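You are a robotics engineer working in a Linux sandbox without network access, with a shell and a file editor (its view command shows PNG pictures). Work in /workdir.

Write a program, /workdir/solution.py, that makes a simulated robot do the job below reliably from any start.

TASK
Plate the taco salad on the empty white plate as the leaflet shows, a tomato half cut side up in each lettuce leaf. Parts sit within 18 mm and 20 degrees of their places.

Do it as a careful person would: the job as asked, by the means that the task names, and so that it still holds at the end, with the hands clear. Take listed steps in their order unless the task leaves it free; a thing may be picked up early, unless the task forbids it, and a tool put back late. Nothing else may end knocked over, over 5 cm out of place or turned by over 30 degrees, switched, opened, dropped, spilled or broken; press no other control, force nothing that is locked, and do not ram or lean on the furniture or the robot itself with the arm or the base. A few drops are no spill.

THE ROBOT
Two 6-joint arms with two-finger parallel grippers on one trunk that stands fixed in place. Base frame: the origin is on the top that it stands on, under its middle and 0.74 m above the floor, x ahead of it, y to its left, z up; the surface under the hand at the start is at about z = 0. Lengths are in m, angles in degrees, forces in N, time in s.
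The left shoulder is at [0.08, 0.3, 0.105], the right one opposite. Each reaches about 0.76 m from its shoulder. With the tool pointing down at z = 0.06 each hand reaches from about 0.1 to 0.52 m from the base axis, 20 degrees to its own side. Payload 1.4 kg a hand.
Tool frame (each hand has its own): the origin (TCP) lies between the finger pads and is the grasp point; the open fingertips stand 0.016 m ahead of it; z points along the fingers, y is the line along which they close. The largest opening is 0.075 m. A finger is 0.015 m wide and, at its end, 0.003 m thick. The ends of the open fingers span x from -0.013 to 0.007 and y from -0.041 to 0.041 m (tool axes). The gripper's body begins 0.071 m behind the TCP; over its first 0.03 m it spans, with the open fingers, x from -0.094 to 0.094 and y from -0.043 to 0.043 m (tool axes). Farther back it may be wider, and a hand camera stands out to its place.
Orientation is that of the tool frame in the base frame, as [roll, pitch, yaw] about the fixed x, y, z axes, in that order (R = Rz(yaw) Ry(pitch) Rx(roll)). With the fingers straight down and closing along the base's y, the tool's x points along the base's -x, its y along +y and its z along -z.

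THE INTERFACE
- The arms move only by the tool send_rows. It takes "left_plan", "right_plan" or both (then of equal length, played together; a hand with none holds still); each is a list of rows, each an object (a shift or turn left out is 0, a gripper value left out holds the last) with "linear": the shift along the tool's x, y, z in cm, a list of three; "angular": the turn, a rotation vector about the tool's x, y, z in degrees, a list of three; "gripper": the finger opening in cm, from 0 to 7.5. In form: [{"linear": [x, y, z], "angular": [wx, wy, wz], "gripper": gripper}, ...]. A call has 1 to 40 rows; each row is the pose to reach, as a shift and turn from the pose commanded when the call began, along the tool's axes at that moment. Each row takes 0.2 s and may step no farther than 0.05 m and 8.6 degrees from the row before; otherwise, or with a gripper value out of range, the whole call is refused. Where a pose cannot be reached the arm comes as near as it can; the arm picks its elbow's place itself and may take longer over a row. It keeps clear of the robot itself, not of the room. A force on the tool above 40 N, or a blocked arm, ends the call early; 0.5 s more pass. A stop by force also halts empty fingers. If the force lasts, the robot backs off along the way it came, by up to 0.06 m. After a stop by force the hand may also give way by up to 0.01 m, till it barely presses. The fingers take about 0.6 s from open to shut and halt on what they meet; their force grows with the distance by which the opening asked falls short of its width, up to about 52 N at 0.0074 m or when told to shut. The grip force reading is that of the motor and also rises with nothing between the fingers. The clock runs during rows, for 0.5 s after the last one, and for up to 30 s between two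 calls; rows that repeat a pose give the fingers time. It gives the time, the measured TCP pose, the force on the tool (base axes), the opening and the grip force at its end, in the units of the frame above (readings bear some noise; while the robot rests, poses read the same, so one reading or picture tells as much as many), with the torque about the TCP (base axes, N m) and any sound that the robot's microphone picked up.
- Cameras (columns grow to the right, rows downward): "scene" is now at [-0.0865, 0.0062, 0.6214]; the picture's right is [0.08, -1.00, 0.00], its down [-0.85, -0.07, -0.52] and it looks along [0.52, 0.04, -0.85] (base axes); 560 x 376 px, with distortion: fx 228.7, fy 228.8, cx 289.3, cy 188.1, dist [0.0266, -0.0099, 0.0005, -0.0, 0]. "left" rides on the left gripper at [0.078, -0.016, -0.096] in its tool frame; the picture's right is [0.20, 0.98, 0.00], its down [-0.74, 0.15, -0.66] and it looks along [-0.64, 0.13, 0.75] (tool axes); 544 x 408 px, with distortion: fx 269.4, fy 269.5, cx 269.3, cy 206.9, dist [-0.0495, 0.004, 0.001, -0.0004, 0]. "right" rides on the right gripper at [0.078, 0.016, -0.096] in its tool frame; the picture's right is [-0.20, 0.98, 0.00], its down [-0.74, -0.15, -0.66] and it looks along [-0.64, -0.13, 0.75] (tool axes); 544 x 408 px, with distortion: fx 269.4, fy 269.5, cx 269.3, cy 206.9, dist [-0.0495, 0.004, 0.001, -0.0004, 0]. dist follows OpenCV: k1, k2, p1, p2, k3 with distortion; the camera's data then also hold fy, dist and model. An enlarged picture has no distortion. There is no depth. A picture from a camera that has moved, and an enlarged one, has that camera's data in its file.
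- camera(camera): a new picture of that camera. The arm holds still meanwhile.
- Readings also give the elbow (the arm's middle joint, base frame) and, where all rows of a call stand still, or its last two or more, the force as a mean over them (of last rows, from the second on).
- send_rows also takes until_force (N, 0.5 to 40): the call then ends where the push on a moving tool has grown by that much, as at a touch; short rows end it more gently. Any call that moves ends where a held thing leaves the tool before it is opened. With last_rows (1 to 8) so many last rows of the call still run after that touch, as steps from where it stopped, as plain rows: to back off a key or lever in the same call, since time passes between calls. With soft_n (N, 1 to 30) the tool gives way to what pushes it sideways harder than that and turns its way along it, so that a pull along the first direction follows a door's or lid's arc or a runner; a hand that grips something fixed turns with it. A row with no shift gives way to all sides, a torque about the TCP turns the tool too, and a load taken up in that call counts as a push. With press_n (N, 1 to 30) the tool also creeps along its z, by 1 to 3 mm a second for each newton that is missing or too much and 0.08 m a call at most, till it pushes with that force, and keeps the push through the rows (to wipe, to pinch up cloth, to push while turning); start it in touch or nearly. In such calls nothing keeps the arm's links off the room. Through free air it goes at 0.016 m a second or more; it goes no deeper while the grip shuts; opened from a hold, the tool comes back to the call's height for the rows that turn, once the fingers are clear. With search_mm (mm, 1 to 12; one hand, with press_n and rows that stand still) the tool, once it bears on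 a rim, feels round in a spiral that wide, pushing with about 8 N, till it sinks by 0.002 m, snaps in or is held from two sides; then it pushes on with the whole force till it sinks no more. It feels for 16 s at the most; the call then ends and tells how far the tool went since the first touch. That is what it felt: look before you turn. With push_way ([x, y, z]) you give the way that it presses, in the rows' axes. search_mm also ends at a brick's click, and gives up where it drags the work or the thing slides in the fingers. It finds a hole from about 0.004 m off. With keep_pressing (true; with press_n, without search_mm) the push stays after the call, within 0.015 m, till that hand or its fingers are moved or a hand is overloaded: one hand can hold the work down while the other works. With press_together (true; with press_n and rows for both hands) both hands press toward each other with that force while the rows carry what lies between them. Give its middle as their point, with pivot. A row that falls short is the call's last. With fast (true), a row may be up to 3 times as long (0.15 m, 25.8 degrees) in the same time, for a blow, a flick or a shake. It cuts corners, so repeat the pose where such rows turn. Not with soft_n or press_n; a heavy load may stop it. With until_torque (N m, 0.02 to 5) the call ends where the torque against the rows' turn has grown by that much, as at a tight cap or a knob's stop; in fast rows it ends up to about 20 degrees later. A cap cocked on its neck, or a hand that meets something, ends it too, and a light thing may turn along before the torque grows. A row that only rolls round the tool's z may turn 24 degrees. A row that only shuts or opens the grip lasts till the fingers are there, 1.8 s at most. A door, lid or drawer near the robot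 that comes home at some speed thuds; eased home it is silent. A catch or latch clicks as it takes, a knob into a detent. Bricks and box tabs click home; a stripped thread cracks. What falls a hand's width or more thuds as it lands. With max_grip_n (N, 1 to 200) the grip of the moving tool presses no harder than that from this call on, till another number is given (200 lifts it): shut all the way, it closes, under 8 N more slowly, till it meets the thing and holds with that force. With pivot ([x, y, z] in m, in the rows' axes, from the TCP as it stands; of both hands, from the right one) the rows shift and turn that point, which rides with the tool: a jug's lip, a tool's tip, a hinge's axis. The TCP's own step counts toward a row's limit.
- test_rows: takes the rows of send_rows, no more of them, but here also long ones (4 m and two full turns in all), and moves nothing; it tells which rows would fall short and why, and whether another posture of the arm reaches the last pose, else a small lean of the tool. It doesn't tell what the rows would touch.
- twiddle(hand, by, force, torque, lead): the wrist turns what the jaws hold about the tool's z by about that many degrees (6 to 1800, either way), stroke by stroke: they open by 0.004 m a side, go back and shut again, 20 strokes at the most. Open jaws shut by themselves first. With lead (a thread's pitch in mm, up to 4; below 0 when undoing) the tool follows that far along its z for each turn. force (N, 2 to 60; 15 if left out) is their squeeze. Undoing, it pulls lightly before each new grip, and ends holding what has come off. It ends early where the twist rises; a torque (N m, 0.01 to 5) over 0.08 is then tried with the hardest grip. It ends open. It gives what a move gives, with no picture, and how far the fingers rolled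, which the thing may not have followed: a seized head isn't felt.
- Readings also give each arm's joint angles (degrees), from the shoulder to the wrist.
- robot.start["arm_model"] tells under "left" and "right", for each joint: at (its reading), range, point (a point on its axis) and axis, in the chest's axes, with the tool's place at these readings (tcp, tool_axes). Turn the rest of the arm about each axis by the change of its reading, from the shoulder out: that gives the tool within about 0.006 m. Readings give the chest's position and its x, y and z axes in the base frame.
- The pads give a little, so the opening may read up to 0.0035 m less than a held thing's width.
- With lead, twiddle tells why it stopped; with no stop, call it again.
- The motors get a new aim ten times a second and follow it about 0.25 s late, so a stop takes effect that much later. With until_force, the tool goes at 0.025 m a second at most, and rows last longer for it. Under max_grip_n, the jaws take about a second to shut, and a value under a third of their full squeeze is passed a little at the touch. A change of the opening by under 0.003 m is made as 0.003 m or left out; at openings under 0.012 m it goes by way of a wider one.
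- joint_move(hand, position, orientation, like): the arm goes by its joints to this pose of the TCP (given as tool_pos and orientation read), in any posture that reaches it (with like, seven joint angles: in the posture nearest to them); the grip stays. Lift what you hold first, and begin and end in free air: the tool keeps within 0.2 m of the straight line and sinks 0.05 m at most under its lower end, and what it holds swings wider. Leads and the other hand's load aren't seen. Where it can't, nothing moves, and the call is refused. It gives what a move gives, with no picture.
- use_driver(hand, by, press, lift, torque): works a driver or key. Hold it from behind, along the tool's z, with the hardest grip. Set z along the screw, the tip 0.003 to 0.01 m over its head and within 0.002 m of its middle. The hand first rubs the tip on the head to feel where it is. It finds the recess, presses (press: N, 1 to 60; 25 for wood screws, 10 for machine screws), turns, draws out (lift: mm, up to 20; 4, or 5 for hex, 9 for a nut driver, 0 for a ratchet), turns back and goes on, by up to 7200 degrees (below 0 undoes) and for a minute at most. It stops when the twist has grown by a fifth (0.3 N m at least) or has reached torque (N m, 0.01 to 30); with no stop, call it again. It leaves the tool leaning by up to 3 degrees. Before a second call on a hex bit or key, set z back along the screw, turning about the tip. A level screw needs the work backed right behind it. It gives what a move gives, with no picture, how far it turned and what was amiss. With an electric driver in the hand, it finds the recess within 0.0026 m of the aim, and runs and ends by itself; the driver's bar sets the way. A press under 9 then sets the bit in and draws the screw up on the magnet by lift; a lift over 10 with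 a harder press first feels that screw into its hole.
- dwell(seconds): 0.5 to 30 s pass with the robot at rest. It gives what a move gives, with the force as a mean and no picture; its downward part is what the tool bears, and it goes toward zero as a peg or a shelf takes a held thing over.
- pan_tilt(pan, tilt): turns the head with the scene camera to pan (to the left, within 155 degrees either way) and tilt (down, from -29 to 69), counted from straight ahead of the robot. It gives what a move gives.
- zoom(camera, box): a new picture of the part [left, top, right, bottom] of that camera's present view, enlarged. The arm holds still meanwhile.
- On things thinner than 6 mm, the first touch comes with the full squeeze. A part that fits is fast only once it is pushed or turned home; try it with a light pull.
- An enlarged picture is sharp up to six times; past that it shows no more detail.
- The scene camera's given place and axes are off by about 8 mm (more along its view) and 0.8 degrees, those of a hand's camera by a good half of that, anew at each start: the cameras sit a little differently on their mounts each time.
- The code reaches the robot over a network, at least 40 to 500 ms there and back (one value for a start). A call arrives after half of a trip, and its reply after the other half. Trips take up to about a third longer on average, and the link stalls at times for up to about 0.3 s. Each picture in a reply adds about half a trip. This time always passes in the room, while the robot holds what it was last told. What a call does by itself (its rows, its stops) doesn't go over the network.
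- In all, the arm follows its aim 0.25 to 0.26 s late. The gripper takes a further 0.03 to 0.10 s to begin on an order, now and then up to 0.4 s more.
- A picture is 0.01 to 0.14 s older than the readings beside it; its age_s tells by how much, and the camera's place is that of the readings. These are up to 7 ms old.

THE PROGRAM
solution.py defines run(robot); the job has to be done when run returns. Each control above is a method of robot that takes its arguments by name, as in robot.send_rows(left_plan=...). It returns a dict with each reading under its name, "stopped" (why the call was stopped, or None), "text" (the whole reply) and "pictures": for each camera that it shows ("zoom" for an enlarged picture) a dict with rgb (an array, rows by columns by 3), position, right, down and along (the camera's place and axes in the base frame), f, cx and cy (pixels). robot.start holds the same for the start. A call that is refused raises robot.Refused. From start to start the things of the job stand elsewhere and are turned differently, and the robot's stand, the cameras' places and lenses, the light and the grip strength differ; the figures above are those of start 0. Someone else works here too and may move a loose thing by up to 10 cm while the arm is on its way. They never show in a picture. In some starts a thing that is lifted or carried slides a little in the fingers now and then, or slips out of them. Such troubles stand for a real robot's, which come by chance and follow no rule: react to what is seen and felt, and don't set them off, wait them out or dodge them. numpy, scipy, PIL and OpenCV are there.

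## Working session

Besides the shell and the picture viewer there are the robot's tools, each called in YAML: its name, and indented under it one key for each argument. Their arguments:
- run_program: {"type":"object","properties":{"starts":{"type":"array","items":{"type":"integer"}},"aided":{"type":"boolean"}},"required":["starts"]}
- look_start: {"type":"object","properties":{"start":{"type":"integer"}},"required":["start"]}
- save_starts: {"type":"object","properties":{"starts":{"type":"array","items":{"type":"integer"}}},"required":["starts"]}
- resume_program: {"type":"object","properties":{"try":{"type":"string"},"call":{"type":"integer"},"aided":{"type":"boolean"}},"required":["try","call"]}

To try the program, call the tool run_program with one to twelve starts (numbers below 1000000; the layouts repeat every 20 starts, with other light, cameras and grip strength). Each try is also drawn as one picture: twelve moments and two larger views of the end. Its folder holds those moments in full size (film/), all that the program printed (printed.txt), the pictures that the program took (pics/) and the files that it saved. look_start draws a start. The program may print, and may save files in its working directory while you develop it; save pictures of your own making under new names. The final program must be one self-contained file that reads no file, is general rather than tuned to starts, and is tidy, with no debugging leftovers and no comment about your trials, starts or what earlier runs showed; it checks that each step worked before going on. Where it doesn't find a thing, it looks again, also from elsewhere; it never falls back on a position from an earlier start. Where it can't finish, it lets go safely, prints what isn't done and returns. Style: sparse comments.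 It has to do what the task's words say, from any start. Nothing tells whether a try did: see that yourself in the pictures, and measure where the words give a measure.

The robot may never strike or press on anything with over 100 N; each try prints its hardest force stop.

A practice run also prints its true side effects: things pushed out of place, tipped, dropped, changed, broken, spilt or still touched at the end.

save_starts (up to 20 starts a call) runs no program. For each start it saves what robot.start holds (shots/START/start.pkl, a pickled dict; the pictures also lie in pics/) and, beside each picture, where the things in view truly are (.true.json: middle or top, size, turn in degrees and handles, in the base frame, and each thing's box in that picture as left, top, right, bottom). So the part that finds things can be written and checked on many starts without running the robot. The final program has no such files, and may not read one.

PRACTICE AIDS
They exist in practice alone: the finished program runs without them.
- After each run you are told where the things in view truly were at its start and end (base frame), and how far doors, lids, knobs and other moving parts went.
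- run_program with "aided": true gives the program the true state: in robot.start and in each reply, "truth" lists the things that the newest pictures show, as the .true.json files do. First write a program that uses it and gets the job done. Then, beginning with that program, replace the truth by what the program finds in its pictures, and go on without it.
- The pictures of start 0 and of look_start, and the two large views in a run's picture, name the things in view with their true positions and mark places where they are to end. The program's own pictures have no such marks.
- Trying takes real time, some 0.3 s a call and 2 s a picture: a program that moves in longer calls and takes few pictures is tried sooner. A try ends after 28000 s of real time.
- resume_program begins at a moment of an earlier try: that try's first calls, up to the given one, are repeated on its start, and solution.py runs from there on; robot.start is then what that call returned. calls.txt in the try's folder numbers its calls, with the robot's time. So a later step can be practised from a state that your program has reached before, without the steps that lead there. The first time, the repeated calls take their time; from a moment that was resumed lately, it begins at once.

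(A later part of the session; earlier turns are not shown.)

```bash
cd /workdir; cat src/f_plan.py
```

```text
# ---------------------------------------------------------------- planning

# The leaflet's steps: each part with its bearing from the plate's middle, counted from the far side.
STEPS = [[('bowl', None)],
         [('leaf', 0), ('leaf', 68), ('leaf', -68)],
         [('tomato', 0), ('tomato', 68), ('tomato', -68)],
         [('sour cream', -156), ('salsa', 156)],
         [('lime', 115), ('lime', -115)]]
CIRCLE = 0.091
FACING = {'bowl': -90 * DEG, 'leaf': 90 * DEG, 'lime': -90 * DEG}
PERIOD = {'bowl': 360 * DEG, 'leaf': 180 * DEG, 'lime': 360 * DEG}
FOOTPRINT = {'bowl': (0.059, 0.059), 'leaf': (0.0425, 0.023), 'lime': (0.023, 0.014), 'tomato': (0.0155, 0.0155),
             'salsa': (0.0225, 0.0225), 'sour cream': (0.0225, 0.0225)}
WIDTH = {'bowl': 0.007, 'leaf': 0.046, 'lime': 0.042, 'tomato': 0.0304, 'salsa': 0.045, 'sour cream': 0.045}
# The grip force, in N, for the parts that are firm enough to shut on.
SQUEEZE = {'lime': 4, 'salsa': 6, 'sour cream': 6}
# How far a part may lean when it is set down, in degrees.
LEAN = {'bowl': 0, 'leaf': 12, 'lime': 8, 'tomato': 20, 'salsa': 3, 'sour cream': 3}
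HAND_BALLS = np.array([[0, 0, 0, 0.025], [-0.004, 0, -0.06, 0.068],
                       [0.071, 0, -0.1, 0.036], [-0.045, 0, -0.092, 0.081]])
NEVER = 1e3


def grasps(kind):
    """Tool poses in the part's frame, by style and spin; those of one style differ by the part's symmetry."""
    def grasp(spin, roll, pitch, point, depth):
        R = rot_z(spin * DEG) @ rot([roll * DEG, 0, 0]) @ rot([0, pitch * DEG, 0]) @ DOWN
        return pose(R, point + R @ [0.002, 0, depth - 0.016])

    pitches = (-30, -20, -10, 0, 10, 20, 30)
    if kind == 'bowl':
        return np.array([[grasp(fold + side * 90, side * 26, pitch, heading(fold * DEG) * 0.0475 + 0.016 * UP, 0.008)]
                         for fold in np.arange(22.5, 360, 45) for side in (-1, 1) for pitch in (-12, 0, 12)])
    if kind == 'lime':
        return np.array([[grasp(spin, roll, pitch, np.array([0, -0.0045, -0.004]), 0.004)]
                         for spin in (-90, 90) for roll in (-5, 0, 5) for pitch in (-55, -45, *pitches, 45, 55)])
    if kind == 'leaf':
        return np.array([[grasp(spin, roll, pitch, 0.01 * UP, 0.013) for spin in (0, 180)]
                         for roll in (-8, 0, 8) for pitch in pitches])
    if kind == 'tomato':
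        return np.array([[grasp(spin, roll, pitch, 0.007 * UP, 0.0095) for spin in range(0, 360, 15)]
                         for roll in (-10, 0, 10) for pitch in (-50, -40, *pitches, 40, 50)])
    return np.array([[grasp(spin, roll, pitch, 0.005 * UP, 0.011) for spin in range(0, 360, 15)]
                     for roll in (-4, 0, 4) for pitch in pitches])


GRASPS = {kind: grasps(kind) for kind in STOCK}


def canted(tools, bowl):
    """The tool poses, leaned away from the bowl about the fingertips till its wall jams between the fingers."""
    tips = tools @ pose(p=0.016 * UP)
    out = (tips - bowl.T)[..., :3, 3] * [1, 1, 0]
    out /= np.linalg.norm(out, axis=-1, keepdims=True)
    angle = 16 * DEG + np.maximum(0, -out @ bowl.T[:3, 2])
    turn = rot(np.cross(UP, out) * angle[..., None])
    return pose(turn @ tips[..., :3, :3], tips[..., :3, 3]) @ pose(p=-0.016 * UP)


class Planner:
    """Chooses grasps and set-down poses that the arms reach with room to spare."""

    def __init__(self, table, arms):
        self.table, self.arms = table, arms
        self.failed = []

    def avoid(self, arm, tool, cost):
        self.failed.append((arm, tool, cost))

    def shunned(self, arm, tools, around):
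        """The cost of these tool poses for being like those that have failed here."""
        return sum(cost * np.exp(-(turn_from(T, tools) / 0.35) ** 2) for which, T, cost in self.failed
                   if which is arm and gap(T, around) < 0.07)

    def body_room(self, tools):
        """Roughly how far the hand stays from the head's post and the arms' feet."""
        balls, rooms = apply(tools, HAND_BALLS[:, :3]), []
        for start, way, radius in [(np.zeros(3), np.array([-0.16, 0, 0.6]), 0.03),
                                   *((arm.chain.base, 0.098 * UP, 0.062) for arm in self.arms)]:
            share = np.clip((balls - start) @ way / (way @ way), 0, 1)
            rooms.append(np.linalg.norm(balls - start - share[..., None] * way, axis=-1) - radius - HAND_BALLS[:, 3])
        return np.min(rooms, (0, -1))

    def wall_room(self, tools):
        """How far the hand stays from the wall behind the leaflet."""
        ahead = apply(inv(self.table.leaflet) @ tools, np.array([[-0.048, 0, -0.16], [0.0, 0, -0.06]]))[..., 0]
        return SHEET[2, 0] - 0.115 - ahead.max(-1)

    def way(self, arm, goal):
        """Poses that lead high over the table and round the post to this one, drawn in if the wall may be near."""
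        stops = [shifted(T, UP * max(0, 0.125 - T[2, 3])) for T in (arm.tool, goal)]
        if self.table.leaflet is None or self.wall_room(arm.between(*stops)).min() < 0.01:
            bearings = [np.arctan2(*(T[:3, 3] - arm.chain.base)[1::-1]) for T in stops]
            stops[1:1] = [arm.folded(arm.outward * max(arm.outward * bearing, -1.0)) for bearing in bearings]
        for i in range(len(stops) - 1, 0, -1):
            leg = arm.between(stops[i - 1], stops[i])
            room = self.body_room(leg)
            if room.min() < min(0.02, room[0] - 0.002, room[-1] - 0.002) and abs(leg[room.argmin(), 1, 3]) < 0.2:
                stops.insert(i, shifted(leg[room.argmin()], [0.04 - room.min(), 0, 0]))
        return [*stops, goal]

    def rooms(self, points, part, around):
        """How far these sets of points stay from each thing but this part; around is the pose that it has or gets."""
        table = self.table
        x, y, z = np.moveaxis(apply(inv(table.leaflet), points), -1, 0)
        out = np.linalg.norm(points[..., :2] - table.plate[:2], axis=-1)
        rooms = [np.maximum(0.48 * z - 0.88 * x - 0.012, np.abs(y) - 0.22),
                 np.maximum(np.abs(out - 0.142) - 0.004, z - 0.022)]
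        for other in table.parts:
            if other is not part and gap(other.T, around) < 0.26:
                a, b = FOOTPRINT[other.kind]
                x, y, _ = np.moveaxis((points - other.T[:3, 3]) @ rot_z(yaw_of(other.T)), -1, 0)
                size = np.hypot(x / a, y / b) + 1e-6
                aside = (size - 1) * size / (np.hypot(x / a ** 2, y / b ** 2) + 1e-6)
                if part and part.kind == 'tomato' and holds(other, around):
                    aside = np.abs(aside) - 0.002
                rooms.append(np.maximum(aside, z - other.points[:, 2].max()))
        return np.min(rooms, -1)

    def hand_rooms(self, tools, opening, part, around):
        """The same for the hand at these poses and on its way there, and for its body over the table."""
        fingers = np.vstack([finger_points(opening, -1), finger_points(opening, 1)])
        points = apply(tools, np.vstack([BODY, fingers, fingers[::3] - 0.025 * UP]))
        return np.vstack([self.rooms(points, part, around), points[:, :len(BODY), 2].min(1) - 0.015])

    def costs(self, arm, tools, extra, opening, part, around, level, wanted):
        """The cost of each tool pose, from its reach, its tilt and the room round the hand."""
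        slack = arm.slack(tools)[1]
        tips = apply(tools, np.array([[x, side * opening / 2, 0.016] for x in (-0.006, 0.005) for side in (-1, 1)]))
        cost = (extra + (np.arccos(-tools[:, 2, 2].clip(-1, 1)) / (22 * DEG)) ** 2 + NEVER * (slack < 0)
                + np.maximum(0, 1 - slack / (6 * DEG)) ** 2 + 4 * np.maximum(0, 1 - slack / (1.5 * DEG)) ** 2
                + (np.maximum(0, 0.012 - np.minimum(self.body_room(tools), self.wall_room(tools))) / 0.007) ** 2
                + (np.maximum(0, level + 0.003 - tips[..., 2].min(1)) / 0.002) ** 2)
        order = np.argsort(cost)
        cost[order[600:]] += NEVER
        order = order[cost[order] < NEVER]
        if len(order):
            rooms = self.hand_rooms(tools[order], opening, part, around)
            cost[order] += ((np.maximum(0, wanted - rooms.min(0)) / 0.0025) ** 2
                            + (((0.014 - rooms.clip(0, 0.014)) / 0.009) ** 2).sum(0))
        return cost

    def set_down(self, arm, part, grasp, target, free, keep=None):
        """The cheapest way to stand the part on the target with this grasp: its cost and the tool's pose.

        Given a planned pose to keep near, it may twist and lean more, as the grasp is never quite the planned one."""
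        kind, width, lean = part.kind, WIDTH[part.kind], LEAN[part.kind]
        period = 15 * DEG if free or kind not in PERIOD else PERIOD[kind]
        spins = wrap(np.arange(round(2 * np.pi / period)) * period)
        twists, sizes = np.zeros(1), [lean / 2, lean] if lean else []
        if keep is not None:
            twists, sizes = np.radians([0, -6, 6] if period > 1 else [0]), [*sizes, lean + 3, lean + 7]
        leans = np.vstack([[0, 0, 0], *(ring(size * DEG, 0, count=8) for size in sizes)])
        nudges = np.zeros((1, 3))
        if kind in ('leaf', 'lime') and not free:
            nudges = np.vstack([nudges, ring(0.0035, 0, count=8)]) @ target[:3, :3].T
        level = apply(target, SHAPES[kind])[:, 2].min()
        turns = target[:3, :3] @ rot_z(np.add.outer(spins, twists).ravel())
        poses = resting(kind, pose(rot(leans) @ turns[:, None], target[:3, 3]), level)
        poses = shifted(poses[:, :, None], nudges)
        turning = np.add.outer((kind in ('bowl', 'lime')) * np.sqrt(np.abs(spins)), 2.0 * (twists != 0))
        leaning = 1.5 * (np.linalg.norm(leans, axis=1) / (max(lean, 4) * DEG)) ** 2
        extra = (turning.reshape(-1, 1, 1) + leaning[:, None] + 0.7 * nudges.any(1)).ravel()
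        tools = poses.reshape(-1, 4, 4) @ grasp
        extra = extra + turn_from(keep, tools) + self.shunned(arm, tools, target)
        cost = self.costs(arm, tools, extra, width + 0.007, part, target, level, 0.005)
        return cost.min(), tools[cost.argmin()]

    def transfer(self, arm, part, target, free=False, keep=None):
        """The cheapest way for this arm to bring the part to the target: its cost and the tool's pose at the pick."""
        styles = GRASPS[part.kind]
        tools = (part.T @ styles).reshape(-1, 4, 4)
        extra = turn_from(keep, tools) + self.shunned(arm, tools, part.T)
        setting = WIDTH[part.kind] + 0.011, part, part.T, part.points[:, 2].min(), 0.006
        if part.kind == 'bowl':
            over_lettuce = styles[:, 0, 0, 3] > 0
            extra = extra + over_lettuce + self.costs(arm, canted(tools, part), -4, *setting)
        picks = self.costs(arm, tools, extra, *setting).reshape(styles.shape[:2])
        best = (NEVER, None)
        for style in np.argsort(picks.min(1)):
            if picks[style].min() < best[0]:
                grasp = styles[style, picks[style].argmin()]
                cost = picks[style].min() + self.set_down(arm, part, grasp, target, free)[0]
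                if cost < best[0]:
                    best = (cost, part.T @ grasp)
        return best

    def halfway(self, part, target):
        """A free spot that both arms reach, before the plate or on it."""
        table = self.table
        grid = np.array([[x, y, 0.0] for x in np.arange(-0.3, 0.11, 0.015) for y in np.arange(-0.18, 0.181, 0.015)])
        size, out = max(FOOTPRINT[part.kind]), np.linalg.norm(grid, axis=1)
        keep = (out < 0.125 - min(FOOTPRINT[part.kind]) - 0.005) | (out > 0.15 + size) & (grid[:, 0] < 0)
        spots, on_plate = apply(table.layout, grid[keep]), out[keep] < 0.13
        room = np.array([min([gap(other.T, pose(p=spot)) - max(FOOTPRINT[other.kind]) for other in table.parts
                              if other is not part] + [np.linalg.norm(spot) - 0.135]) for spot in spots])
        far = np.max([np.abs(np.linalg.norm(spots - arm.chain.base, axis=1) - 0.32) for arm in self.arms], 0)
        cost = (far / 0.08) ** 2 + (np.maximum(0, size + 0.03 - room) / 0.015) ** 2 + 1.0 * on_plate
        best = cost.argmin()
        return resting(part.kind, pose(target[:3, :3], spots[best]), FLOOR * on_plate[best])

    def detour(self, arm, part, start, end):
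        """The stops of a way between two tool poses that carries the part over as few others as may be."""
        direct, seat = arm.between(start, end), inv(start) @ part.T
        aside = heading(np.arctan2(*(end - start)[1::-1, 3]) + np.pi / 2)
        ways = [[start, end]] + [[start, shifted(middle, by * aside), end] for middle in direct[15:46:15]
                                 for by in np.arange(-0.15, 0.16, 0.03) if abs(by) < gap(start, end) - 0.02]
        paths = [np.concatenate([arm.between(A, B)[::2] for A, B in zip(way, way[1:])]) for way in ways]
        margins = np.array([[arm.slack(path)[1].min() / 5, self.body_room(path).min() - 0.015,
                             self.wall_room(path).min() - 0.075] for path in paths])
        costs = NEVER * (margins < np.minimum(margins[0] - 0.002, 0)).any(1)
        for i, path in enumerate(paths):
            spots = (path @ seat)[:, :2, 3]
            risk = 1 + 1.0 * (np.abs(np.linalg.norm(spots - self.table.plate[:2], axis=1) - 0.135) < 0.02)
            for other in self.table.parts:
                room = np.linalg.norm(spots - other.T[:2, 3], axis=1) - max(FOOTPRINT[other.kind])
                weight = 0 if other is part else 30 if other.kind == 'bowl' else 6
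                risk += weight * np.clip(1 - (room - 0.7 * min(FOOTPRINT[part.kind])) / 0.012, 0, 1)
            costs[i] += np.linalg.norm(np.diff(spots, axis=0), axis=1) @ risk[1:] + 0.05 * (i > 0)
        log('  detour', costs.argmin(), round(costs[0], 2), round(costs.min(), 2), level=1 if costs.argmin() else 2)  #D
        return ways[costs.argmin()]

    def route(self, arm, part, start, end):
        """Poses that carry the part low from above one tool pose to above another."""
        grasp, stops = inv(part.T) @ start, self.detour(arm, part, start, end)
        shape = apply(inv(grasp), SHAPES[part.kind][::4])
        sag = np.clip(arm.aim[2, 3] - arm.read[2, 3] + 0.002, 0.011, 0.025)
        for height in sag + np.array([0.031, 0.046, 0.069]):
            raised = [shifted(T, UP * (height - apply(T, shape)[:, 2].min())) for T in stops]
            path = arm.leaned(np.concatenate([arm.between(A, B)[2::3] for A, B in zip(raised, raised[1:])]))
            if all(self.rooms(apply(T, shape), part, T).min() > 0.007
                   and self.hand_rooms(T[None], arm.width, part, T).min() > 0.007 for T in shifted(path, -sag * UP)):
                break
        return raised
```

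```bash
cd /workdir; cat src/g_main.py
```

```text
# ----------------------------------------------------------------- the job

MOST_TRIES = 5


def name_of(place):
    kind, bearing = place
    return kind if bearing is None else f'{kind} at {bearing} degrees'


class Cook:
    def __init__(self, robot):
        self.robot = robot
        self.head = Head(robot)
        self.arms = [Arm(robot, side) for side in ('left', 'right')]
        self.table = Table(self.head)
        self.planner = Planner(self.table, self.arms)
        self.tries = {place: 0 for step in STEPS for place in step}
        self.passed = set()

    def park(self):
        """Swings the arms aside, out of the head's sight and out of each other's way."""
        for arm in self.arms:
            for _ in range(3):
                if not arm.parked:
                    arm.parked = arm.move(*self.planner.way(arm, arm.folded(arm.outward * 110 * DEG, 0.28)), grip=0.075)
                if not arm.parked:
                    steps = [shifted(arm.tool, 0.07 * heading(arm.outward * angle * DEG) + 0.01 * UP)
                             for angle in (0, 45, -45, 90, -90)]
                    arm.move(next(filter(arm.reaches, steps), steps[0]), speed=0.08)
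            if not arm.parked:
                raise Trouble(f'the {arm.side} arm is blocked')

    def find_setting(self):
        """Finds the plate and the leaflet."""
        table = self.table
        for pan, tilt in ((8, 54), (-20, 50), (35, 50), (8, 40)):
            self.robot.pan_tilt(pan=pan, tilt=tilt)
            view = self.head.look()
            table.plate = find_rim(view)[0]
            table.leaflet = None if table.plate is None else find_leaflet(view, table.plate)
            if table.leaflet is not None:
                self.head.white = plate_colour(view, table.plate)
                return
        raise Trouble('the plate or the leaflet was not found')

    def view_plate(self, arm):
        """Views of the plate from the hand and from the head, taken while the plate stood still."""
        table = self.table
        for _ in range(4):
            x, y, _ = table.plate - arm.chain.base
            shots = []
            for roll, back, height in ((-1.2, 0.07, 0.1), (0.0, 0.08, 0.11), (1.2, 0.07, 0.1), (0.3, 0.075, 0.075)):
                yaw = np.arctan2(y, x) + roll * arm.outward
                tool = pose(rot_z(yaw) @ DOWN, table.plate - back * heading(yaw) + height * UP)
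                arm.move(*(self.planner.way(arm, tool) if arm.parked else [tool]))
                shots.append((arm.look(), arm.read))
            self.park()
            moved = table.follow_plate(self.head.look())
            overview = self.head.zoom(ring(0.17, 0.02) + table.plate)
            if max(moved, table.follow_plate(overview)) < 0.008:
                arm.white = np.mean([plate_colour(view, table.plate) for view, _ in shots], 0)
                return arm, shots, overview
        raise Trouble('the plate does not stand still')

    def prepare(self):
        table = self.table
        self.park()
        self.find_setting()
        calibrate(self.head, [self.view_plate(arm) for arm in self.arms])
        table.follow_plate(self.head.look())
        found = find_leaflet(self.head.view, table.plate)
        table.leaflet = table.leaflet if found is None else found
        table.facing = table_direction(self.head.view, yaw_of(table.leaflet))
        log('facing', table.facing / DEG, round(yaw_of(table.leaflet) / DEG, 1), 'plate', table.plate * 1e3)  #D

    def lookouts(self, arm, kind):
        """Tool poses to search from: round the spot where such a part has fallen, then all over the table."""
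        side, base = arm.outward, arm.chain.base
        to_plate = arm.chain.azimuth(pose(DOWN, self.table.plate))
        stands = [(to_plate, 0.42, 0), (to_plate, 0.2, 0), (-1.2 * side, 0.2, 0), (-0.3 * side, 0.25, 0),
                  (-0.2 * side, 0.42, 0), (0.3 * side, 0.4, 0), (0.4 * side, 0.2, 0), (1.1 * side, 0.2, 0)]
        if kind in self.table.fallen:
            x, y, _ = self.table.fallen[kind][:3, 3] - base
            stands[:0] = [(np.arctan2(y, x), np.hypot(x, y), roll) for roll in (0, 1.7, -1.7)]
        return [arm.leaned(pose(rot_z(azimuth + roll) @ DOWN, base + out * heading(azimuth) + 0.13 * UP))
                for azimuth, out, roll in stands if 0.15 < out < 0.45]

    def search_by_hand(self, kind):
        """Looks over the table from the hands, for a part that the head doesn't see."""
        table, planner = self.table, self.planner
        for arm in self.arms:
            for tool in self.lookouts(arm, kind):
                room = min(planner.hand_rooms(tool[None], 0.075, None, tool).min(), planner.wall_room(tool))
                if kind in table.missing() and room > 0.02:
                    arm.move(*planner.way(arm, tool))
                    table.detect([Matcher(arm.look(), tool[:3, 3] * [1, 1, 0])])
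            self.park()

    def shown(self, place):
        """The pose that the leaflet shows for this place."""
        kind, bearing = place
        angle = (bearing or 0) * DEG
        out = 0 if bearing is None else CIRCLE
        return resting(kind, self.table.layout @ pose(rot_z(angle + FACING.get(kind, 0)), out * heading(angle)), FLOOR)

    def target(self, place):
        """The pose to aim at: the one shown, but for a tomato the nearest in the middle of the leaf that lies there."""
        T = self.shown(place)
        leaf = self.occupant(('leaf', place[1]), 1.5) if place[0] == 'tomato' else None
        if not leaf:
            return T
        along = np.clip(apply(inv(leaf.T), T[:3, 3])[0] / 2, -0.003, 0.003)
        return resting('tomato', pose(T[:3, :3], apply(leaf.T, np.array([along, 0, 0]))), FLOOR + LEAF_FLOOR)

    def fault(self, part, place):
        """How far the part is from this place, as a share of what is allowed."""
        target = self.target(place)
        away = max(gap(part.T, target), gap(part.T, self.shown(place)))
        turn = wrap(yaw_of(part.T) - yaw_of(target), PERIOD[part.kind]) if part.kind in PERIOD else 0.0
        return max(away / 0.018, abs(turn) / (20 * DEG), tilt_of(part.T) / (32 * DEG))

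    def occupant(self, place, leeway=None):
        """The part that lies well enough in this place. Only where the plate is still bare is a retry worth much."""
        strict = place[0] in ('bowl', 'leaf') and place not in self.passed and self.tries[place] < 1.9
        leeway = leeway or (0.62 if strict else 0.92 if place[0] == 'tomato' else 0.85)
        return next((part for part in self.table.parts
                     if part.kind == place[0] and self.fault(part, place) < leeway), None)

    def open_places(self):
        """The places still to be filled in the first step that has any."""
        self.passed |= {place for place in self.tries if self.occupant(place)}
        for step in STEPS:
            places = [place for place in step if not self.occupant(place) and self.tries[place] < MOST_TRIES]
            if places:
                return places
        return []

    def choose(self, places):
        """The next move: the place, the part, the arm, and the spot to stop at if it can't go straight there."""
        table = self.table
        settled = [self.occupant(place, None if tries < MOST_TRIES else 2) for place, tries in self.tries.items()]
        pairs = [(place, part, self.target(place)) for place in places for part in table.parts
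                 if part.kind == place[0] and part not in settled]
        near = [pair for pair in pairs if gap(pair[1].T, pair[2]) < 0.04]
        others = [pair for pair in pairs if not any(pair[0] == place or pair[1] is part for place, part, _ in near)]
        options = []
        for group in (near, [pair for pair in others if table.on_plate(pair[1].T)], others):
            if not options or options[0][0] > 80:
                options = sorted(options + self.options(group), key=lambda option: option[0])
        log('options', [(round(o[0], 1), o[1][1], o[3].side[0], o[4] is not None) for o in options[:2]])  #D
        return options[0][1:] if options else None

    def options(self, pairs):
        """The moves for these places and parts, each with its cost."""
        transfer = self.planner.transfer
        options = [(transfer(arm, part, target)[0] + 8 * gap(part.T, target) + 3 * part.snags, place, part, arm, None)
                   for place, part, target in pairs for arm in self.arms]
        direct = min((option[0] for option in options), default=0)
        for part, (place, _, target) in {pair[1]: pair for pair in pairs}.items():
            if direct > (40 if part.stops or gap(part.T, target) < 0.04 else 7.5) and part.stops < 4:
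                spot = self.planner.halfway(part, target)
                options += [(transfer(arm, part, spot, True)[0] + 6 + 8 * gap(part.T, target), place, part, arm, spot)
                            for arm in self.arms]
        return options

    def in_reach(self, plan, arm, part, *details):
        """The cheapest tool pose by this plan at which the arm stays clear of the robot."""
        planner = self.planner
        for _ in range(8):
            cost, tool = plan(arm, part, *details)
            self.cost = cost  #D
            if cost > 80:
                planner.failed = [(which, T, min(weight, 10)) for which, T, weight in planner.failed]
                break
            if planner.body_room(tool) > 0.06 or arm.reaches(*self.way_above(arm, tool), tool):
                return tool
            log('  refused', round(cost, 1), round(self.planner.body_room(tool) * 1e3))  #D
            planner.avoid(arm, tool, 100)
        raise OutOfReach(f'the {arm.side} arm finds no way with the {part.kind}')

    def way_above(self, arm, tool):
        above = shifted(tool, 0.06 * UP)
        if arm.parked:
            return self.planner.way(arm, above)
        return [shifted(arm.tool, 0.02 * UP), shifted(above, 0.02 * UP), above]

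    def hover(self, arm, part, tool):
        """Looks at the part from above this tool pose. A small shift is put down to the hand's reckoning."""
        if not arm.move(*self.way_above(arm, tool)):
            self.planner.avoid(arm, tool, 20)
            raise Trouble(f'the hand did not get above the {part.kind}')
        before, perch = part.T, part.perch
        matcher = Matcher(arm.look(part.surroundings(0.08 if part.fell else 0.04)), part.T[:3, 3])
        seen = self.table.track(matcher, part, 0.012, close=True)
        log('  hover', part.kind, seen, part.verdict, 'shift', (part.T - before)[:3, 3] * 1e3, 'z', round(part.points[:, 2].min() * 1e3, 1), 'tilt', round(tilt_of(part.T) / DEG), truth_of(part))  #D
        keep_view('hover', matcher.view, part, before, arm)  #D
        if seen is False:
            self.table.parts.remove(part)
            self.table.disproved.append(part)
        if seen is False or seen is None and not self.table.on_plate(part.T):
            self.planner.avoid(arm, tool, 3)
            raise Trouble(f'the {part.kind} is not where it was')
        if perch == part.perch == 0 and gap(before, part.T) < 0.028:
            error = (before - part.T)[:3, 3] * [1, 1, 0]
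            arm.correct(error)
            part.T = shifted(part.T, error)

    def plan_pick(self, arm, part, target, free):
        """The tool's pose and opening for the grasp, checked by the hand's camera."""
        tool = self.in_reach(self.planner.transfer, arm, part, target, free)
        for _ in range(3):
            self.hover(arm, part, tool)
            planned, tool = tool, self.in_reach(self.planner.transfer, arm, part, target, free, tool)
            if gap(tool, arm.tool) < 0.035 and turn_from(planned, tool) < 25 * DEG:
                width = WIDTH[part.kind]
                room = self.planner.hand_rooms(tool[None], width + 0.011, part, part.T).min()
                return tool, width + (0.0102 if room < 0.004 else 2 * min(room + 0.002, 0.011))
        raise Trouble(f'the {part.kind} does not show clearly')

    def pick(self, arm, part, tool, opening):
        arm.move(shifted(tool, -0.04 * tool[:3, 2]), grip=opening, speed=0.1)
        there = arm.approach(tool, -0.02 * tool[:3, 2])
        high = arm.tool[2, 3] - tool[2, 3]
        there = there and high < (0.009 if part.kind == 'bowl' else 0.014)
        if there and high > 0.004 and part.kind != 'bowl':
            part.T = shifted(part.T, high * UP)
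        if there:
            close_on(arm, part, tool)
        held = there and holding(arm, part)
        log('  shut', held, arm.width, arm.squeeze, 'tilt', slant(tool), 'opening', round(opening * 1e3), 'elbow', round(arm.chain.inverse(tool)[2] / DEG))  #D
        if not held:
            self.planner.avoid(arm, tool, 3)
            raise Trouble(f'the fingers missed the {part.kind}')

    def in_hand(self, arm, part, grasp, view):
        """The grasp as the hand's camera shows it. Its distance from the camera is taken as known."""
        expected = arm.tool @ inv(grasp)
        matcher = Matcher(view, expected[:3, 3])
        sight = (expected - view.T)[:3, 3] / np.linalg.norm((expected - view.T)[:3, 3])
        loose = 0.12 if part.kind in PERIOD else 0.03

        def cost(poses):
            slid = (poses - expected)[:, :3, 3]
            return (matcher.misfit(part.kind, poses) + (slid @ sight / 0.006) ** 2
                    + 0.02 * np.log1p((slid ** 2).sum(1) / 0.003 ** 2)
                    + 0.03 * (turn_from(expected, poses) / loose) ** 2)

        T = search(cost, expected, np.repeat([0.004, loose], 3))
        verdict = matcher.verdict(part.kind, T)
        log('  in hand', round(verdict, 2), arm.tool[:3, :3].T @ (T - expected)[:3, 3] * 1e3, np.degrees(arm.tool[:3, :3].T @ rotvec(T[:3, :3] @ expected[:3, :3].T)), arm.width, arm.squeeze, truth_of(Part(part.kind, T)))  #D
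        keep_view('hand', view, Part(part.kind, T), expected, arm)  #D
        if verdict > 1.1 and not holding(arm, part):
            raise Trouble(f'the {part.kind} slipped')
        return inv(T) @ arm.tool if verdict <= 1.1 else grasp

    def carry(self, arm, part, end):
        """Brings the part to above this tool pose."""
        grasp = inv(part.T) @ arm.tool
        for speed in (0.15, 0.06):
            arrived = arm.move(*self.planner.route(arm, part, arm.tool, end), speed=speed)
            part.T = arm.tool @ inv(grasp)
            if arrived:
                return
            if not holding(arm, part):
                raise Trouble(f'the {part.kind} slipped')
        raise Trouble(f'the arm was stopped with the {part.kind}')

    def align(self, arm, view, part):
        """Corrects the hand's reckoning and its view by the plate's rim. Tells whether the rim is in its place."""
        plate, clear = self.table.plate, copy.copy(view)
        for other in self.table.parts:
            if other.kind == 'bowl' and other is not part:
                clear.blocked = view.blocked | grown(view.cover(other.points), 4)
        ahead = (PLATE_RIM + plate)[(PLATE_RIM + plate - view.T[:3, 3]) @ view.T[:3, 2] > 0.04]
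        due = np.isfinite(sample(woodiness(clear), view.project(ahead))).sum() if len(ahead) else 0
        fits = [match_rim(clear, plate, arm.tool[:3, 3], *settings)
                for settings in (((0.004, 0.002, 0.012), (14, 7, 3)), ((0.008, 0.002, 0.015), (30, 14, 7, 3)))]
        counts = [len(edges[0]) for edges, _ in fits]
        best = int(counts[1] > 1.2 * counts[0])
        error = fits[best][1][:3]
        log('  rim', counts, due, error * 1e3)  #D
        if counts[best] > max(18, 0.35 * due) and np.linalg.norm(error) < 0.03:
            arm.correct(error)
            view.T, view.height_doubt = shifted(view.T, error), 0.002
            return True
        return due < 30

    def align_on_leaf(self, arm, view, target):
        """Corrects the hand's reckoning along the leaf at this place, a way that the rim tells little about."""
        for leaf in self.table.parts:
            if holds(leaf, target):
                matcher = Matcher(view, leaf.T[:3, 3])
                T, verdict = self.table.fit(matcher, 'leaf', leaf.T, 0.005)
                error = leaf.T[:3, 0] @ (leaf.T - T)[:3, 3]
                log('  leaf', round(verdict, 2), round(matcher.in_sight('leaf', T), 2), round(error * 1e3, 1))  #D
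                if verdict < 1.5 and matcher.in_sight('leaf', T) > 0.45 and abs(error) < 0.012:
                    arm.correct(error * heading(yaw_of(leaf.T)))

    def put(self, arm, part, target, free):
        grasp, tool = inv(part.T) @ arm.tool, None
        for _ in range(4):
            planned, tool = tool, self.in_reach(self.planner.set_down, arm, part, grasp, target, free, tool)
            log('  set down', round(self.cost, 1), 'tilt', slant(tool), 'lean', round(tilt_of(tool @ inv(grasp)) / DEG), 'off', ((tool @ inv(grasp)) - target)[:3, 3] * 1e3, 'elbow', round(arm.chain.inverse(tool)[2] / DEG), level=1 if planned is not None else 2)  #D
            if planned is not None and gap(tool, arm.tool) < 0.025 and turn_from(planned, tool) < 20 * DEG:
                break
            self.carry(arm, part, tool)
            view = arm.look()
            grasp = self.in_hand(arm, part, grasp, view)
            view.blocked |= grown(view.cover(apply(arm.tool @ inv(grasp), SHAPES[part.kind])), 12)
            found = self.align(arm, view, part)
            if found and part.kind == 'tomato':
                self.align_on_leaf(arm, view, target)
            part.T = arm.tool @ inv(grasp)
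            if not found and not free:
                raise Trouble('the plate is not where it was')
        # Inside a leaf the fingers open higher up, where they don't push against its ends.
        self.lower(arm, part, shifted(tool, (0.0035 if part.kind == 'tomato' and not free else 0.001) * UP))
        part.T = resting(part.kind, levelled(part.T), apply(target, SHAPES[part.kind])[:, 2].min())
        self.let_go(arm)
        arm.move(shifted(arm.tool, 0.025 * UP), grip=0.075)
        view = arm.look()
        if self.align(arm, view, part):
            self.table.track(Matcher(view, part.T[:3, 3]), part, 0.005, close=True)
        log('  put', part.verdict, (part.T - target)[:3, 3] * 1e3, 'yaw', round(wrap(yaw_of(part.T) - yaw_of(target), np.pi) / DEG), 'tilt', round(tilt_of(part.T) / DEG), truth_of(part))  #D
        keep_view('put', view, part, target, arm)  #D

    def lower(self, arm, part, tool):
        """Comes down with the part onto this tool pose."""
        grasp = inv(part.T) @ arm.tool
        arm.move(shifted(tool, UP * (arm.tool[2, 3] - tool[2, 3])), speed=0.1)
        arm.approach(tool, 0.014 * UP)
        if holding(arm, part) and arm.tool[2, 3] > tool[2, 3] + 0.009:
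            arm.approach(tool, 0.014 * UP)
        part.T = arm.tool @ inv(grasp)
        if holding(arm, part) and arm.tool[2, 3] > tool[2, 3] + 0.014:
            self.planner.avoid(arm, tool, 5)
            raise Trouble(f'the {part.kind} did not come down')

    def let_go(self, arm):
        arm.release()
        back = shifted(arm.tool, -0.025 * arm.tool[:3, 2])
        arm.move(back, shifted(back, 0.025 * UP), speed=0.08)

    def put_back(self, arm, part, start):
        """Returns a part that is still held to where it was taken from. Tells whether it got there."""
        with contextlib.suppress(Trouble, self.robot.Refused):
            if holding(arm, part):
                self.carry(arm, part, start)
                self.lower(arm, part, shifted(start, 0.001 * UP))
        return holding(arm, part)

    def bring(self, place, part, arm, spot):
        """Moves the part to its place, or to this spot on the way."""
        table, free = self.table, spot is not None
        target = spot if free else self.target(place)
        tool, opening = self.plan_pick(arm, part, target, free)
        if self.occupant(place) is part:
            self.passed.add(place)
            return
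        self.tries[place] += 0 if free else 0.6
        riders = [(other, inv(part.T) @ other.T) for other in table.parts
                  if other.kind == 'tomato' and holds(part, other.T)]
        start = None
        try:
            self.pick(arm, part, tool, opening)
            if part.fell:
                table.fallen.pop(part.kind, None)
            start, part.perch, part.snags, part.fell = tool, 0.0, 0, False
            for rider, _ in riders:
                table.parts.remove(rider)
            self.put(arm, part, target, free)
        except (Trouble, self.robot.Refused):
            if start is not None and not self.put_back(arm, part, start):
                table.parts.remove(part)
                table.fallen[part.kind] = part.T
            self.let_go(arm)
            raise
        finally:
            for rider, seat in riders * (start is not None):
                rider.T = part.T @ seat
                table.parts.append(rider)

    def undone(self):
        return [place for place in self.tries if not self.occupant(place, 1)]

    def work(self):
        for _ in range(50):
            self.park()
            self.table.survey()
            report(self)  #D
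            places = self.open_places()
            if not places:
                return
            choice = self.choose(places)
            if choice is None:
                self.tries[places[0]] += 2
                self.search_by_hand(places[0][0])
                continue
            place, part, arm, spot = choice
            self.tries[place] += 0.4 if spot is None else 0.2
            part.stops += spot is not None
            try:
                self.bring(*choice)
            except (Trouble, self.robot.Refused) as trouble:
                print(f'{trouble}; looking again')
                if isinstance(trouble, OutOfReach):
                    part.snags += 1
                else:
                    arm.errors.clear()


def hook(arm, bowl, tool):
    """Takes the brittle bowl without squeezing it: it hangs by its wall, jammed between the nearly shut fingers."""
    grasp = inv(bowl.T) @ tool
    arm.grip(0.0135)
    if arm.squeeze > 1.3:
        log('  not astride', arm.width, arm.squeeze)  #D
        return
    arm.grip(WIDTH['bowl'])
    log('  narrowed', arm.width, arm.squeeze)  #D
    for goal in (canted(tool, bowl), shifted(canted(tool, bowl), 0.022 * UP)):
        if not arm.move(goal, speed=0.04):
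            arm.move(goal, speed=0.04)
        log('  canted', arm.width, arm.squeeze)  #D
    bowl.T = arm.tool @ inv(grasp)


def close_on(arm, part, tool):
    if part.kind == 'bowl':
        hook(arm, part, tool)
    elif part.kind in SQUEEZE:
        arm.grip(0, max_grip_n=SQUEEZE[part.kind])
        arm.settle()
    else:
        arm.pinch(WIDTH[part.kind])


def holding(arm, part):
    if part.kind == 'bowl':
        return arm.squeeze > 1.8 and arm.width < 0.011
    return arm.squeeze >= TOUCH and -0.011 < arm.width - WIDTH[part.kind] < 0.005


def run(robot):
    robot = Spy(robot)  #D
    cook = Cook(robot)
    atexit.register(final, cook)  #D
    try:
        cook.prepare()
        cook.work()
        if cook.undone():
            cook.tries.update(dict.fromkeys(cook.undone(), MOST_TRIES - 2))
            cook.work()
    except (Trouble, robot.Refused) as trouble:
        print(f'Giving up: {trouble}')
    with contextlib.suppress(Trouble, robot.Refused):
        cook.park()
    undone = [name_of(place) for place in cook.undone()]
    print('Not done: ' + ', '.join(undone) if undone else 'The taco salad is plated.')
    final(cook)  #D
```

```bash
cd /workdir; grep -n "stopped with" -B14 -A3 runs/092_start288/log.txt | cut -c1-220 | head -120; cat dev/t_calls.py; ls runs/092_start288
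```

```text
127-  shut True 0.0442 4.4 tilt 10 opening 67 elbow 122
128-  in hand 0.47 [-0.3 -0.4 -0.3] [-0.3 -0.6  0.1] 0.0442 5.2 | err [11.4 -1.2 -0.2] yaw 42 ttilt 1 z 0.055
129-  rim [77, 77] 92 [-4.4  1.9  0.8]
130-  set down 0.2 tilt 10 lean 0 off [0. 0. 0.] elbow 121
131-  rim [91, 91] 103 [-0.7 -1.1  0.1]
132-  put (0.40 1.00) [-1.1 -1.2 -0.8] yaw -6 tilt 0 | err [ 7.5  0.6 -0.8] yaw 52 ttilt 0 z 0.021
133-SURVEY 426 11  worst bowl 0.45 bow3/4 lea1/3 lea2/4 lea2/3 tom2/3 tom5/3 tom5/3 sal2/2
134-options [(2.7, -156, 'l', False), (1002.7, -156, 'r', False)]
135-  hover sour cream True (0.10 1.00) shift [-7.3  3.7 -2.8] z 0.2 tilt 0 | err [-1.5  1.6  0.2] yaw -70 ttilt 0 z 0.015
136-  shut True 0.0438 9.6 tilt 0 opening 67 elbow 143
137-  detour 25 0.78 0.5
138-  SHORT ["left hand out of reach, approached as far as the arm can: row 16 (row 16: the arm would meet the robot's body; short by 0.008 m and 7.0 degrees)"]
139-  detour 26 0.7 0.36
140-  SHORT ["left hand out of reach, approached as far as the arm can: row 2 (row 2: the arm would meet the robot's body; short by 0.005 m and 5.0 degrees)"]
141:the arm was stopped with the sour cream; looking again
142-SURVEY 452 11  worst bowl 0.45 bow3/4 lea1/3 lea2/4 lea2/3 tom1/3 tom5/3 tom5/3 sal2/2
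143-options [(2.7, -156, 'l', False), (1002.7, -156, 'r', False)]
144-  hover sour cream True (0.16 1.00) shift [-6.2  2.9 -2.8] z -0.0 tilt 0 | err [-0.6  0.7 -0. ] yaw -67 ttilt 0 z 0.015
145-  shut True 0.0438 6.6 tilt 0 opening 67 elbow 143
146-  detour 25 0.78 0.51
147-  SHORT ["left hand out of reach, approached as far as the arm can: row 18 (row 18: the arm would meet the robot's body; short by 0.006 m and 5.0 degrees)"]
148-  detour 15 0.65 0.34
149-  SHORT ["left hand out of reach, approached as far as the arm can: row 1 (row 1: the arm would meet the robot's body; short by 0.003 m and 3.0 degrees)"]
150:the arm was stopped with the sour cream; looking again
151-SURVEY 478 11  worst bowl 0.45 bow3/4 lea1/3 lea2/4 lea2/3 tom1/3 tom5/3 tom5/3 sal2/2
152-options [(2.7, -156, 'l', False), (1002.7, -156, 'r', False)]
153-  hover sour cream True (0.25 1.00) shift [-6.2  3.1 -2.8] z -0.1 tilt 0 | err [-0.8  0.7 -0.1] yaw 78 ttilt 0 z 0.015
154-  shut True 0.0442 6.1 tilt 0 opening 67 elbow 143
155-  detour 25 0.77 0.51
156-  SHORT ["left hand out of reach, approached as far as the arm can: row 16 (row 16: the arm would meet the robot's body; short by 0.004 m and 3.0 degrees)"]
157-  detour 26 0.67 0.35
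158-  SHORT ["left hand out of reach, approached as far as the arm can: row 1 (row 1: the arm would meet the robot's body; short by 0.003 m and 3.0 degrees)"]
159:the arm was stopped with the sour cream; looking again
160-SURVEY 504 11  worst bowl 0.46 bow3/5 lea1/3 lea3/4 lea2/3 tom1/3 tom5/3 tom5/3 sal2/2
161-options [(2.8, -156, 'l', False), (1002.8, -156, 'r', False)]
162-  hover sour cream True (0.17 1.00) shift [-6.4  1.6 -2. ] z 0.5 tilt 0 | err [-0.1 -1.   0.5] yaw -89 ttilt 0 z 0.015
163-  shut True 0.0442 6.8 tilt 0 opening 67 elbow 145
164-  detour 25 0.77 0.51
165-  SHORT ["left hand out of reach, approached as far as the arm can: row 22 (row 22: the arm would meet the robot's body; short by 0.004 m and 3.0 degrees)"]
166-  detour 27 0.55 0.31
167-  SHORT ["left hand out of reach, approached as far as the arm can: row 1 (row 1: the arm would meet the robot's body; short by 0.002 m and 3.0 degrees)"]
168:the arm was stopped with the sour cream; looking again
169-SURVEY 530 11  worst bowl 0.45 bow3/4 lea1/3 lea2/4 lea2/3 tom1/2 tom5/3 tom5/3 sal2/2
170-options [(2.8, -156, 'l', False), (1002.8, -156, 'r', False)]
171-  hover sour cream True (0.23 1.00) shift [-6.2  2.4 -2.1] z 0.5 tilt 0 | err [-0.   0.2  0.5] yaw -49 ttilt 0 z 0.015
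from rep import *
r=Run(sys.argv[1]); lo,hi=map(int,sys.argv[2:4]); t0=0
for i,(n,k,rep) in enumerate(r.calls):
    if n=='send_rows':
        for a in r.arms:
            if a.side+'_plan' in k:
                rows=k[a.side+'_plan']; P=a.aim@pose(rot(np.radians(rows[-1]['angular'])),np.array(rows[-1]['linear'])/100)
                a.take(rep); a.aim=a.read if rep['stopped'] else P
                if lo<=i+1<=hi: print(i+1,a.side[0],len(rows),f"{rep['time']-t0:.1f}s",'tool',a.tool[:3,3]*1e3,'off',(a.read-a.aim)[:3,3]*1e3,'g',round(rows[-1].get('gripper',-1)*10),f'{a.width*1e3:.1f}/{a.squeeze}','F',rep[a.side+'_contact_force'],'STOP' if rep['stopped'] else '')
        t0=rep['time']
calls.pkl
calls.txt
film
film.png
log.txt
pics
printed.txt
solution.py
views.pkl
```

```bash
cd /workdir; cat src/b_arm.py
```

```text
# -------------------------------------------------------------------- arms

TOUCH = 0.45


class Trouble(Exception):
    pass


class OutOfReach(Trouble):
    pass


def finger_points(opening, side):
    """The corners of a finger's sections, from its tip to its root."""
    z = np.r_[0.016, 0.006, np.arange(-0.004, -0.045, -0.005), -0.052, -0.06]
    back = np.interp(z, (-0.06, -0.036, -0.004, 0.016), (-0.052, -0.039, -0.02, -0.008))
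    front = np.interp(z, (-0.06, -0.047, -0.004, 0.016), (0.014, 0.011, 0.007, 0.006))
    thick = np.interp(z, (-0.06, -0.016, 0.016), (0.023, 0.007, 0.003))
    corners = (back, 0 * z), (back, thick), ((back + front) / 2, thick), (front, thick), (front, 0 * z)
    return np.vstack([np.c_[x, side * (opening / 2 + out), z] for x, out in corners])


RAIL = np.array([[x, y, -0.071] for x in np.linspace(-0.09, 0.016, 5) for y in (-0.06, 0, 0.06)])
BODY = np.vstack([RAIL] + [[[x, y, z] for y in (-0.032, 0, 0.032)]
                           for x, z in ((0.066, -0.08), (0.1, -0.1), (-0.125, -0.15), (-0.16, -0.15))])


def rows_for(poses, shift, turn):
    """How many rows of this length each step between these poses takes."""
    steps = inv(poses[:-1]) @ poses[1:]
    return np.maximum(np.linalg.norm(steps[:, :3, 3], axis=1) / shift, turn_from(np.eye(4), steps) / turn)


class Head:
    """The scene camera."""

    def __init__(self, robot):
        self.robot, self.seat, self.white, self.view = robot, np.eye(4), None, None

    def look(self):
        self.view = View(self.robot.camera(camera='scene')['pictures']['scene'], self.white)
        self.view.T = self.view.given @ self.seat
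        return self.view

    def zoom(self, points):
        view = View(self.robot.zoom(camera='scene', box=self.view.box(points))['pictures']['zoom'], self.white)
        view.T = self.view.given @ self.seat @ inv(self.view.given) @ view.given
        return view


class Arm:
    """One arm. Poses given to it and read from it are true ones, by its calibration."""

    def __init__(self, robot, side):
        self.robot, self.side = robot, side
        self.chain = Chain(robot.start, side)
        self.outward = np.sign(self.chain.base[1])
        self.offsets, self.errors = np.zeros(6), []
        self.take(robot.start)
        self.aim = self.read
        self.lens = View(robot.start['pictures'][side])
        self.mount = self.lens.T = inv(self.read) @ self.lens.given
        self.seat, self.white = np.eye(4), None
        self.reserve = 4 * DEG
        self.parked = False

    def take(self, reply):
        R = Rotation.from_euler('xyz', reply[self.side + '_orientation'], degrees=True).as_matrix()
        self.read = pose(R, reply[self.side + '_tool_pos'])
        self.width, self.squeeze = reply[self.side + '_gripper_width'], reply[self.side + '_grasp_force']
        self.reply = reply  #D

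    def true_pose(self, read, offsets):
        q = self.chain.inverse(read)
        return self.chain.forward(q + offsets) @ inv(self.chain.forward(q)) @ read

    def error_at(self, T):
        """What the calibration is off by here, going by the errors seen nearby."""
        return sum((np.multiply.outer(np.exp(-((T[..., :2, 3] - spot) ** 2).sum(-1) / 0.2 ** 2), error)
                    for spot, error in self.errors), np.zeros(3))

    def correct(self, error):
        """Notes that the hand is this far from where it was reckoned."""
        self.errors.append((self.true_pose(self.read, self.offsets)[:2, 3], error))

    def reckon(self, read):
        T = self.true_pose(read, self.offsets)
        return shifted(T, self.error_at(T))

    @property
    def tool(self):
        return self.reckon(self.read)

    def settle(self):
        """Waits till the arm has stopped swaying."""
        for _ in range(5):
            before = self.read
            self.take(self.robot.dwell(seconds=0.5))
            if np.linalg.norm((self.read - before)[:3, 3]) < 0.0015:
                return

    def look(self, points=None):
        """A view from the hand, enlarged on these points if any are given."""
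        self.settle()
        if points is None:
            picture = self.robot.camera(camera=self.side)['pictures'][self.side]
        else:
            box = self.lens.box(apply(inv(self.tool @ self.seat), points))
            picture = self.robot.zoom(camera=self.side, box=box)['pictures']['zoom']
        view = View(picture, self.white)
        view.T, view.height_doubt = self.tool @ self.seat @ inv(self.read) @ view.given, 0.005
        if self.white is not None:
            own = view.cover(apply(self.tool, RAIL))
            for side in (-1, 1):
                own |= view.cover(apply(self.tool, finger_points(self.width, side)))
            dark = (blurred(view.rgb, 0.8) / self.white).max(2) < 0.3
            view.blocked = grown(grown(own, view.focal[0] / 40) & dark, view.focal[0] / 130)
        return view

    def slack(self, T):
        """How far the wrist and the elbow, and how far all joints, stay from their limits. A straight arm sways."""
        q = self.chain.inverse(shifted(T, -self.error_at(T)))
        stretch = np.minimum(self.chain.limits[3, 1] - np.maximum(q[..., 3], q[..., 3] - self.offsets[3] - DEG),
                             (q[..., 2] - 20 * DEG) / 3) - self.reserve
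        rest = np.minimum(self.chain.margin(q), self.chain.margin(q - self.offsets)) - 3 * DEG
        return stretch, np.minimum(stretch, rest)

    def leaned(self, T):
        """The poses T, leaned outward just as far as the wrist needs to reach them."""
        result = T.reshape(-1, 4, 4).copy()
        for _ in range(110):
            short = self.slack(result)[0] < 0
            if not short.any():
                break
            axis = heading(self.chain.azimuth(result[short]) - np.pi / 2)
            result[short, :3, :3] = rot(axis * DEG / 2) @ result[short, :3, :3]
        return result.reshape(T.shape)

    def between(self, A, B):
        """Close-set poses from A to B, along a line that keeps off the arm's foot."""
        t = np.linspace(0, 1, 60)
        ends = []
        for T in (A, B):
            x, y, z = T[:3, 3] - self.chain.base
            local = pose(rot_z(-np.arctan2(y, x)) @ T[:3, :3] @ DOWN)
            ends.append(np.r_[np.arctan2(y, x), np.hypot(x, y), z, yaw_of(local), swing(local[:3, 2])])
        (a0, r0), (a1, r1) = ends[0][:2], ends[1][:2]
        mix = ends[0] + np.outer(t, ends[1] - ends[0])
        sweep = np.clip(abs(a1 - a0), 1e-4, 3.0)
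        radius = r0 * r1 * np.sin(sweep) / (r0 * np.sin(t * sweep) + r1 * np.sin((1 - t) * sweep))
        radius = np.maximum(radius, min(r0, r1, 0.26))
        R = rot_z(mix[:, 0]) @ rot(mix[:, 4:]) @ rot_z(mix[:, 3]) @ DOWN
        return pose(R, self.chain.base + heading(mix[:, 0]) * radius[:, None] + np.outer(mix[:, 2], UP))

    def rows(self, poses):
        steps = inv(self.aim) @ np.array(poses)
        turns = rotvec(steps[:, :3, :3])
        for before, turn in zip(turns, turns[1:]):
            if np.linalg.norm(turn - before) > np.pi:
                turn *= 1 - 2 * np.pi / np.linalg.norm(turn)
        return [{'linear': (T[:3, 3] * 100).tolist(), 'angular': np.degrees(turn).tolist()}
                for T, turn in zip(steps, turns)]

    def send(self, poses, grip=None, **options):
        """Plays these poses, given as the motors read them. Tells whether all were played."""
        for first in range(0, len(poses), 40):
            rows = self.rows(poses[first:first + 40])
            if grip is not None:
                rows = [dict(row, gripper=float(np.clip(grip * 100, 0, 7.5))) for row in rows]
            reply = self.robot.send_rows(**{self.side + '_plan': rows}, **options)
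            self.take(reply)
            if reply['stopped'] or 'out of reach' in reply['text']:
                log('  SHORT', [line for line in reply['text'].split('\n') if 'out of reach' in line])  #D
                self.aim = self.read
                return False
            self.aim = poses[first + len(rows) - 1]
        return True

    def trace(self, goals):
        """Close-set poses through these goals, and the joints' readings at them."""
        starts = (self.reckon(self.aim), *goals)
        path = self.leaned(np.concatenate([self.between(A, B) for A, B in zip(starts, goals)]))
        error = self.error_at(shifted(path, -self.error_at(path)))
        return path, self.chain.inverse(shifted(path, -error)) - self.offsets

    def reaches(self, *goals):
        """Whether the arm gets through these poses without meeting the robot."""
        q = self.trace(goals)[1]
        rows = self.rows([self.chain.forward(row) for row in q[np.linspace(0, len(q) - 1, 36).astype(int)]])
        return 'fall short' not in self.robot.test_rows(**{self.side + '_plan': rows})['text']

    def move(self, *goals, speed=0.2, grip=None):
        """Goes through these poses with a soft start and stop. Tells whether it got there."""
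        path, q = self.trace(goals)
        elbow = np.abs(np.diff(q[:, 2])) / np.sin(q[1:, 2].clip(0.3, np.pi / 2)) / (0.8 * speed)
        along = np.r_[0, np.cumsum(np.maximum(rows_for(path, 0.2 * speed, 7.5 * DEG), elbow) + 1e-9)]
        self.parked = False
        for count in range(int(along[-1]) + 3, 2 * int(along[-1]) + 20):
            pace = np.minimum(1, np.minimum(0.4 * (np.arange(count) + 1), 0.25 * (count - np.arange(count))))
            marks = np.cumsum(pace) / pace.sum() * along[-1]
            joints = np.stack([np.interp(marks, along, joint) for joint in q.T], 1)
            poses = np.array([self.aim] + [self.chain.forward(row) for row in joints])
            if rows_for(poses, 0.049, 8.4 * DEG).max() < 1:
                break
        return self.send(poses[1:], grip)

    def approach(self, goal, back):
        """Comes slowly onto the goal, taking out the error that shows shortly before it. It presses on nothing."""
        near = shifted(goal, back)
        if not self.move(near, speed=0.1):
            return False
        self.settle()
        miss = self.tool[:3, 3] - near[:3, 3]
        log('  miss', miss * 1e3, np.degrees(rotvec(self.tool[:3, :3] @ near[:3, :3].T)), level=2)  #D
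        if turn_from(near, self.tool) > 8 * DEG:
            self.reserve += 2 * DEG
            return False
        if np.linalg.norm(miss) > 0.018 or not self.move(shifted(goal, -miss), speed=0.04):
            return False
        rest = self.tool[:3, 3] - goal[:3, 3]
        log('  at', rest * 1e3, self.reply[self.side + '_contact_force'], self.reply['stopped'], level=2)  #D
        if np.hypot(*rest[:2]) > 0.007 or rest[2] > 0.012:
            log('  blocked', rest * 1e3)  #D
            self.move(shifted(self.tool, 0.001 * UP - miss), speed=0.04)
            return False
        if np.abs(rest).max() > 0.0025:
            self.move(shifted(goal, -miss - np.clip(rest, -0.004, 0.004)), speed=0.04)
            log('  miss', miss * 1e3, rest * 1e3, 'then', (self.tool[:3, 3] - goal[:3, 3]) * 1e3)  #D
        high = self.tool[2, 3] - goal[2, 3]
        if high > 0.0035:
            self.move(shifted(goal, [-miss[0], -miss[1], high + 0.001]), speed=0.04)
            log('  relieved', round(high * 1e3, 1), (self.tool[:3, 3] - goal[:3, 3]) * 1e3)  #D
        return True

    def grip(self, opening, **options):
        self.send([self.aim], opening, **options)

    def pinch(self, width):
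        """Closes on soft food by the gripper's least step, begun just off it: a step from a touch would crush it."""
        clear = width + 0.0012
        for steps in (2, 1, 1, 1, 1, 1):
            self.grip(clear + 0.003 * steps)
            for _ in range(steps + 1):
                if self.squeeze < TOUCH:
                    self.grip(self.width - 0.0024)
            if self.squeeze > 1.25:
                return
            log('  touch', self.width * 1e3, self.squeeze)  #D
            clear = self.width + 0.001 + 0.0006 * self.squeeze

    def release(self):
        self.grip(np.clip(self.width + 0.009, 0.016, 0.075))
        self.send([self.aim], max_grip_n=200)

    def folded(self, azimuth, radius=0.17):
        """A pose over the table with the hand turned sideways, so that it stands out least."""
        return pose(rot_z(azimuth - self.outward * np.pi / 2) @ DOWN,
                    self.chain.base + radius * heading(azimuth) + 0.15 * UP)
```

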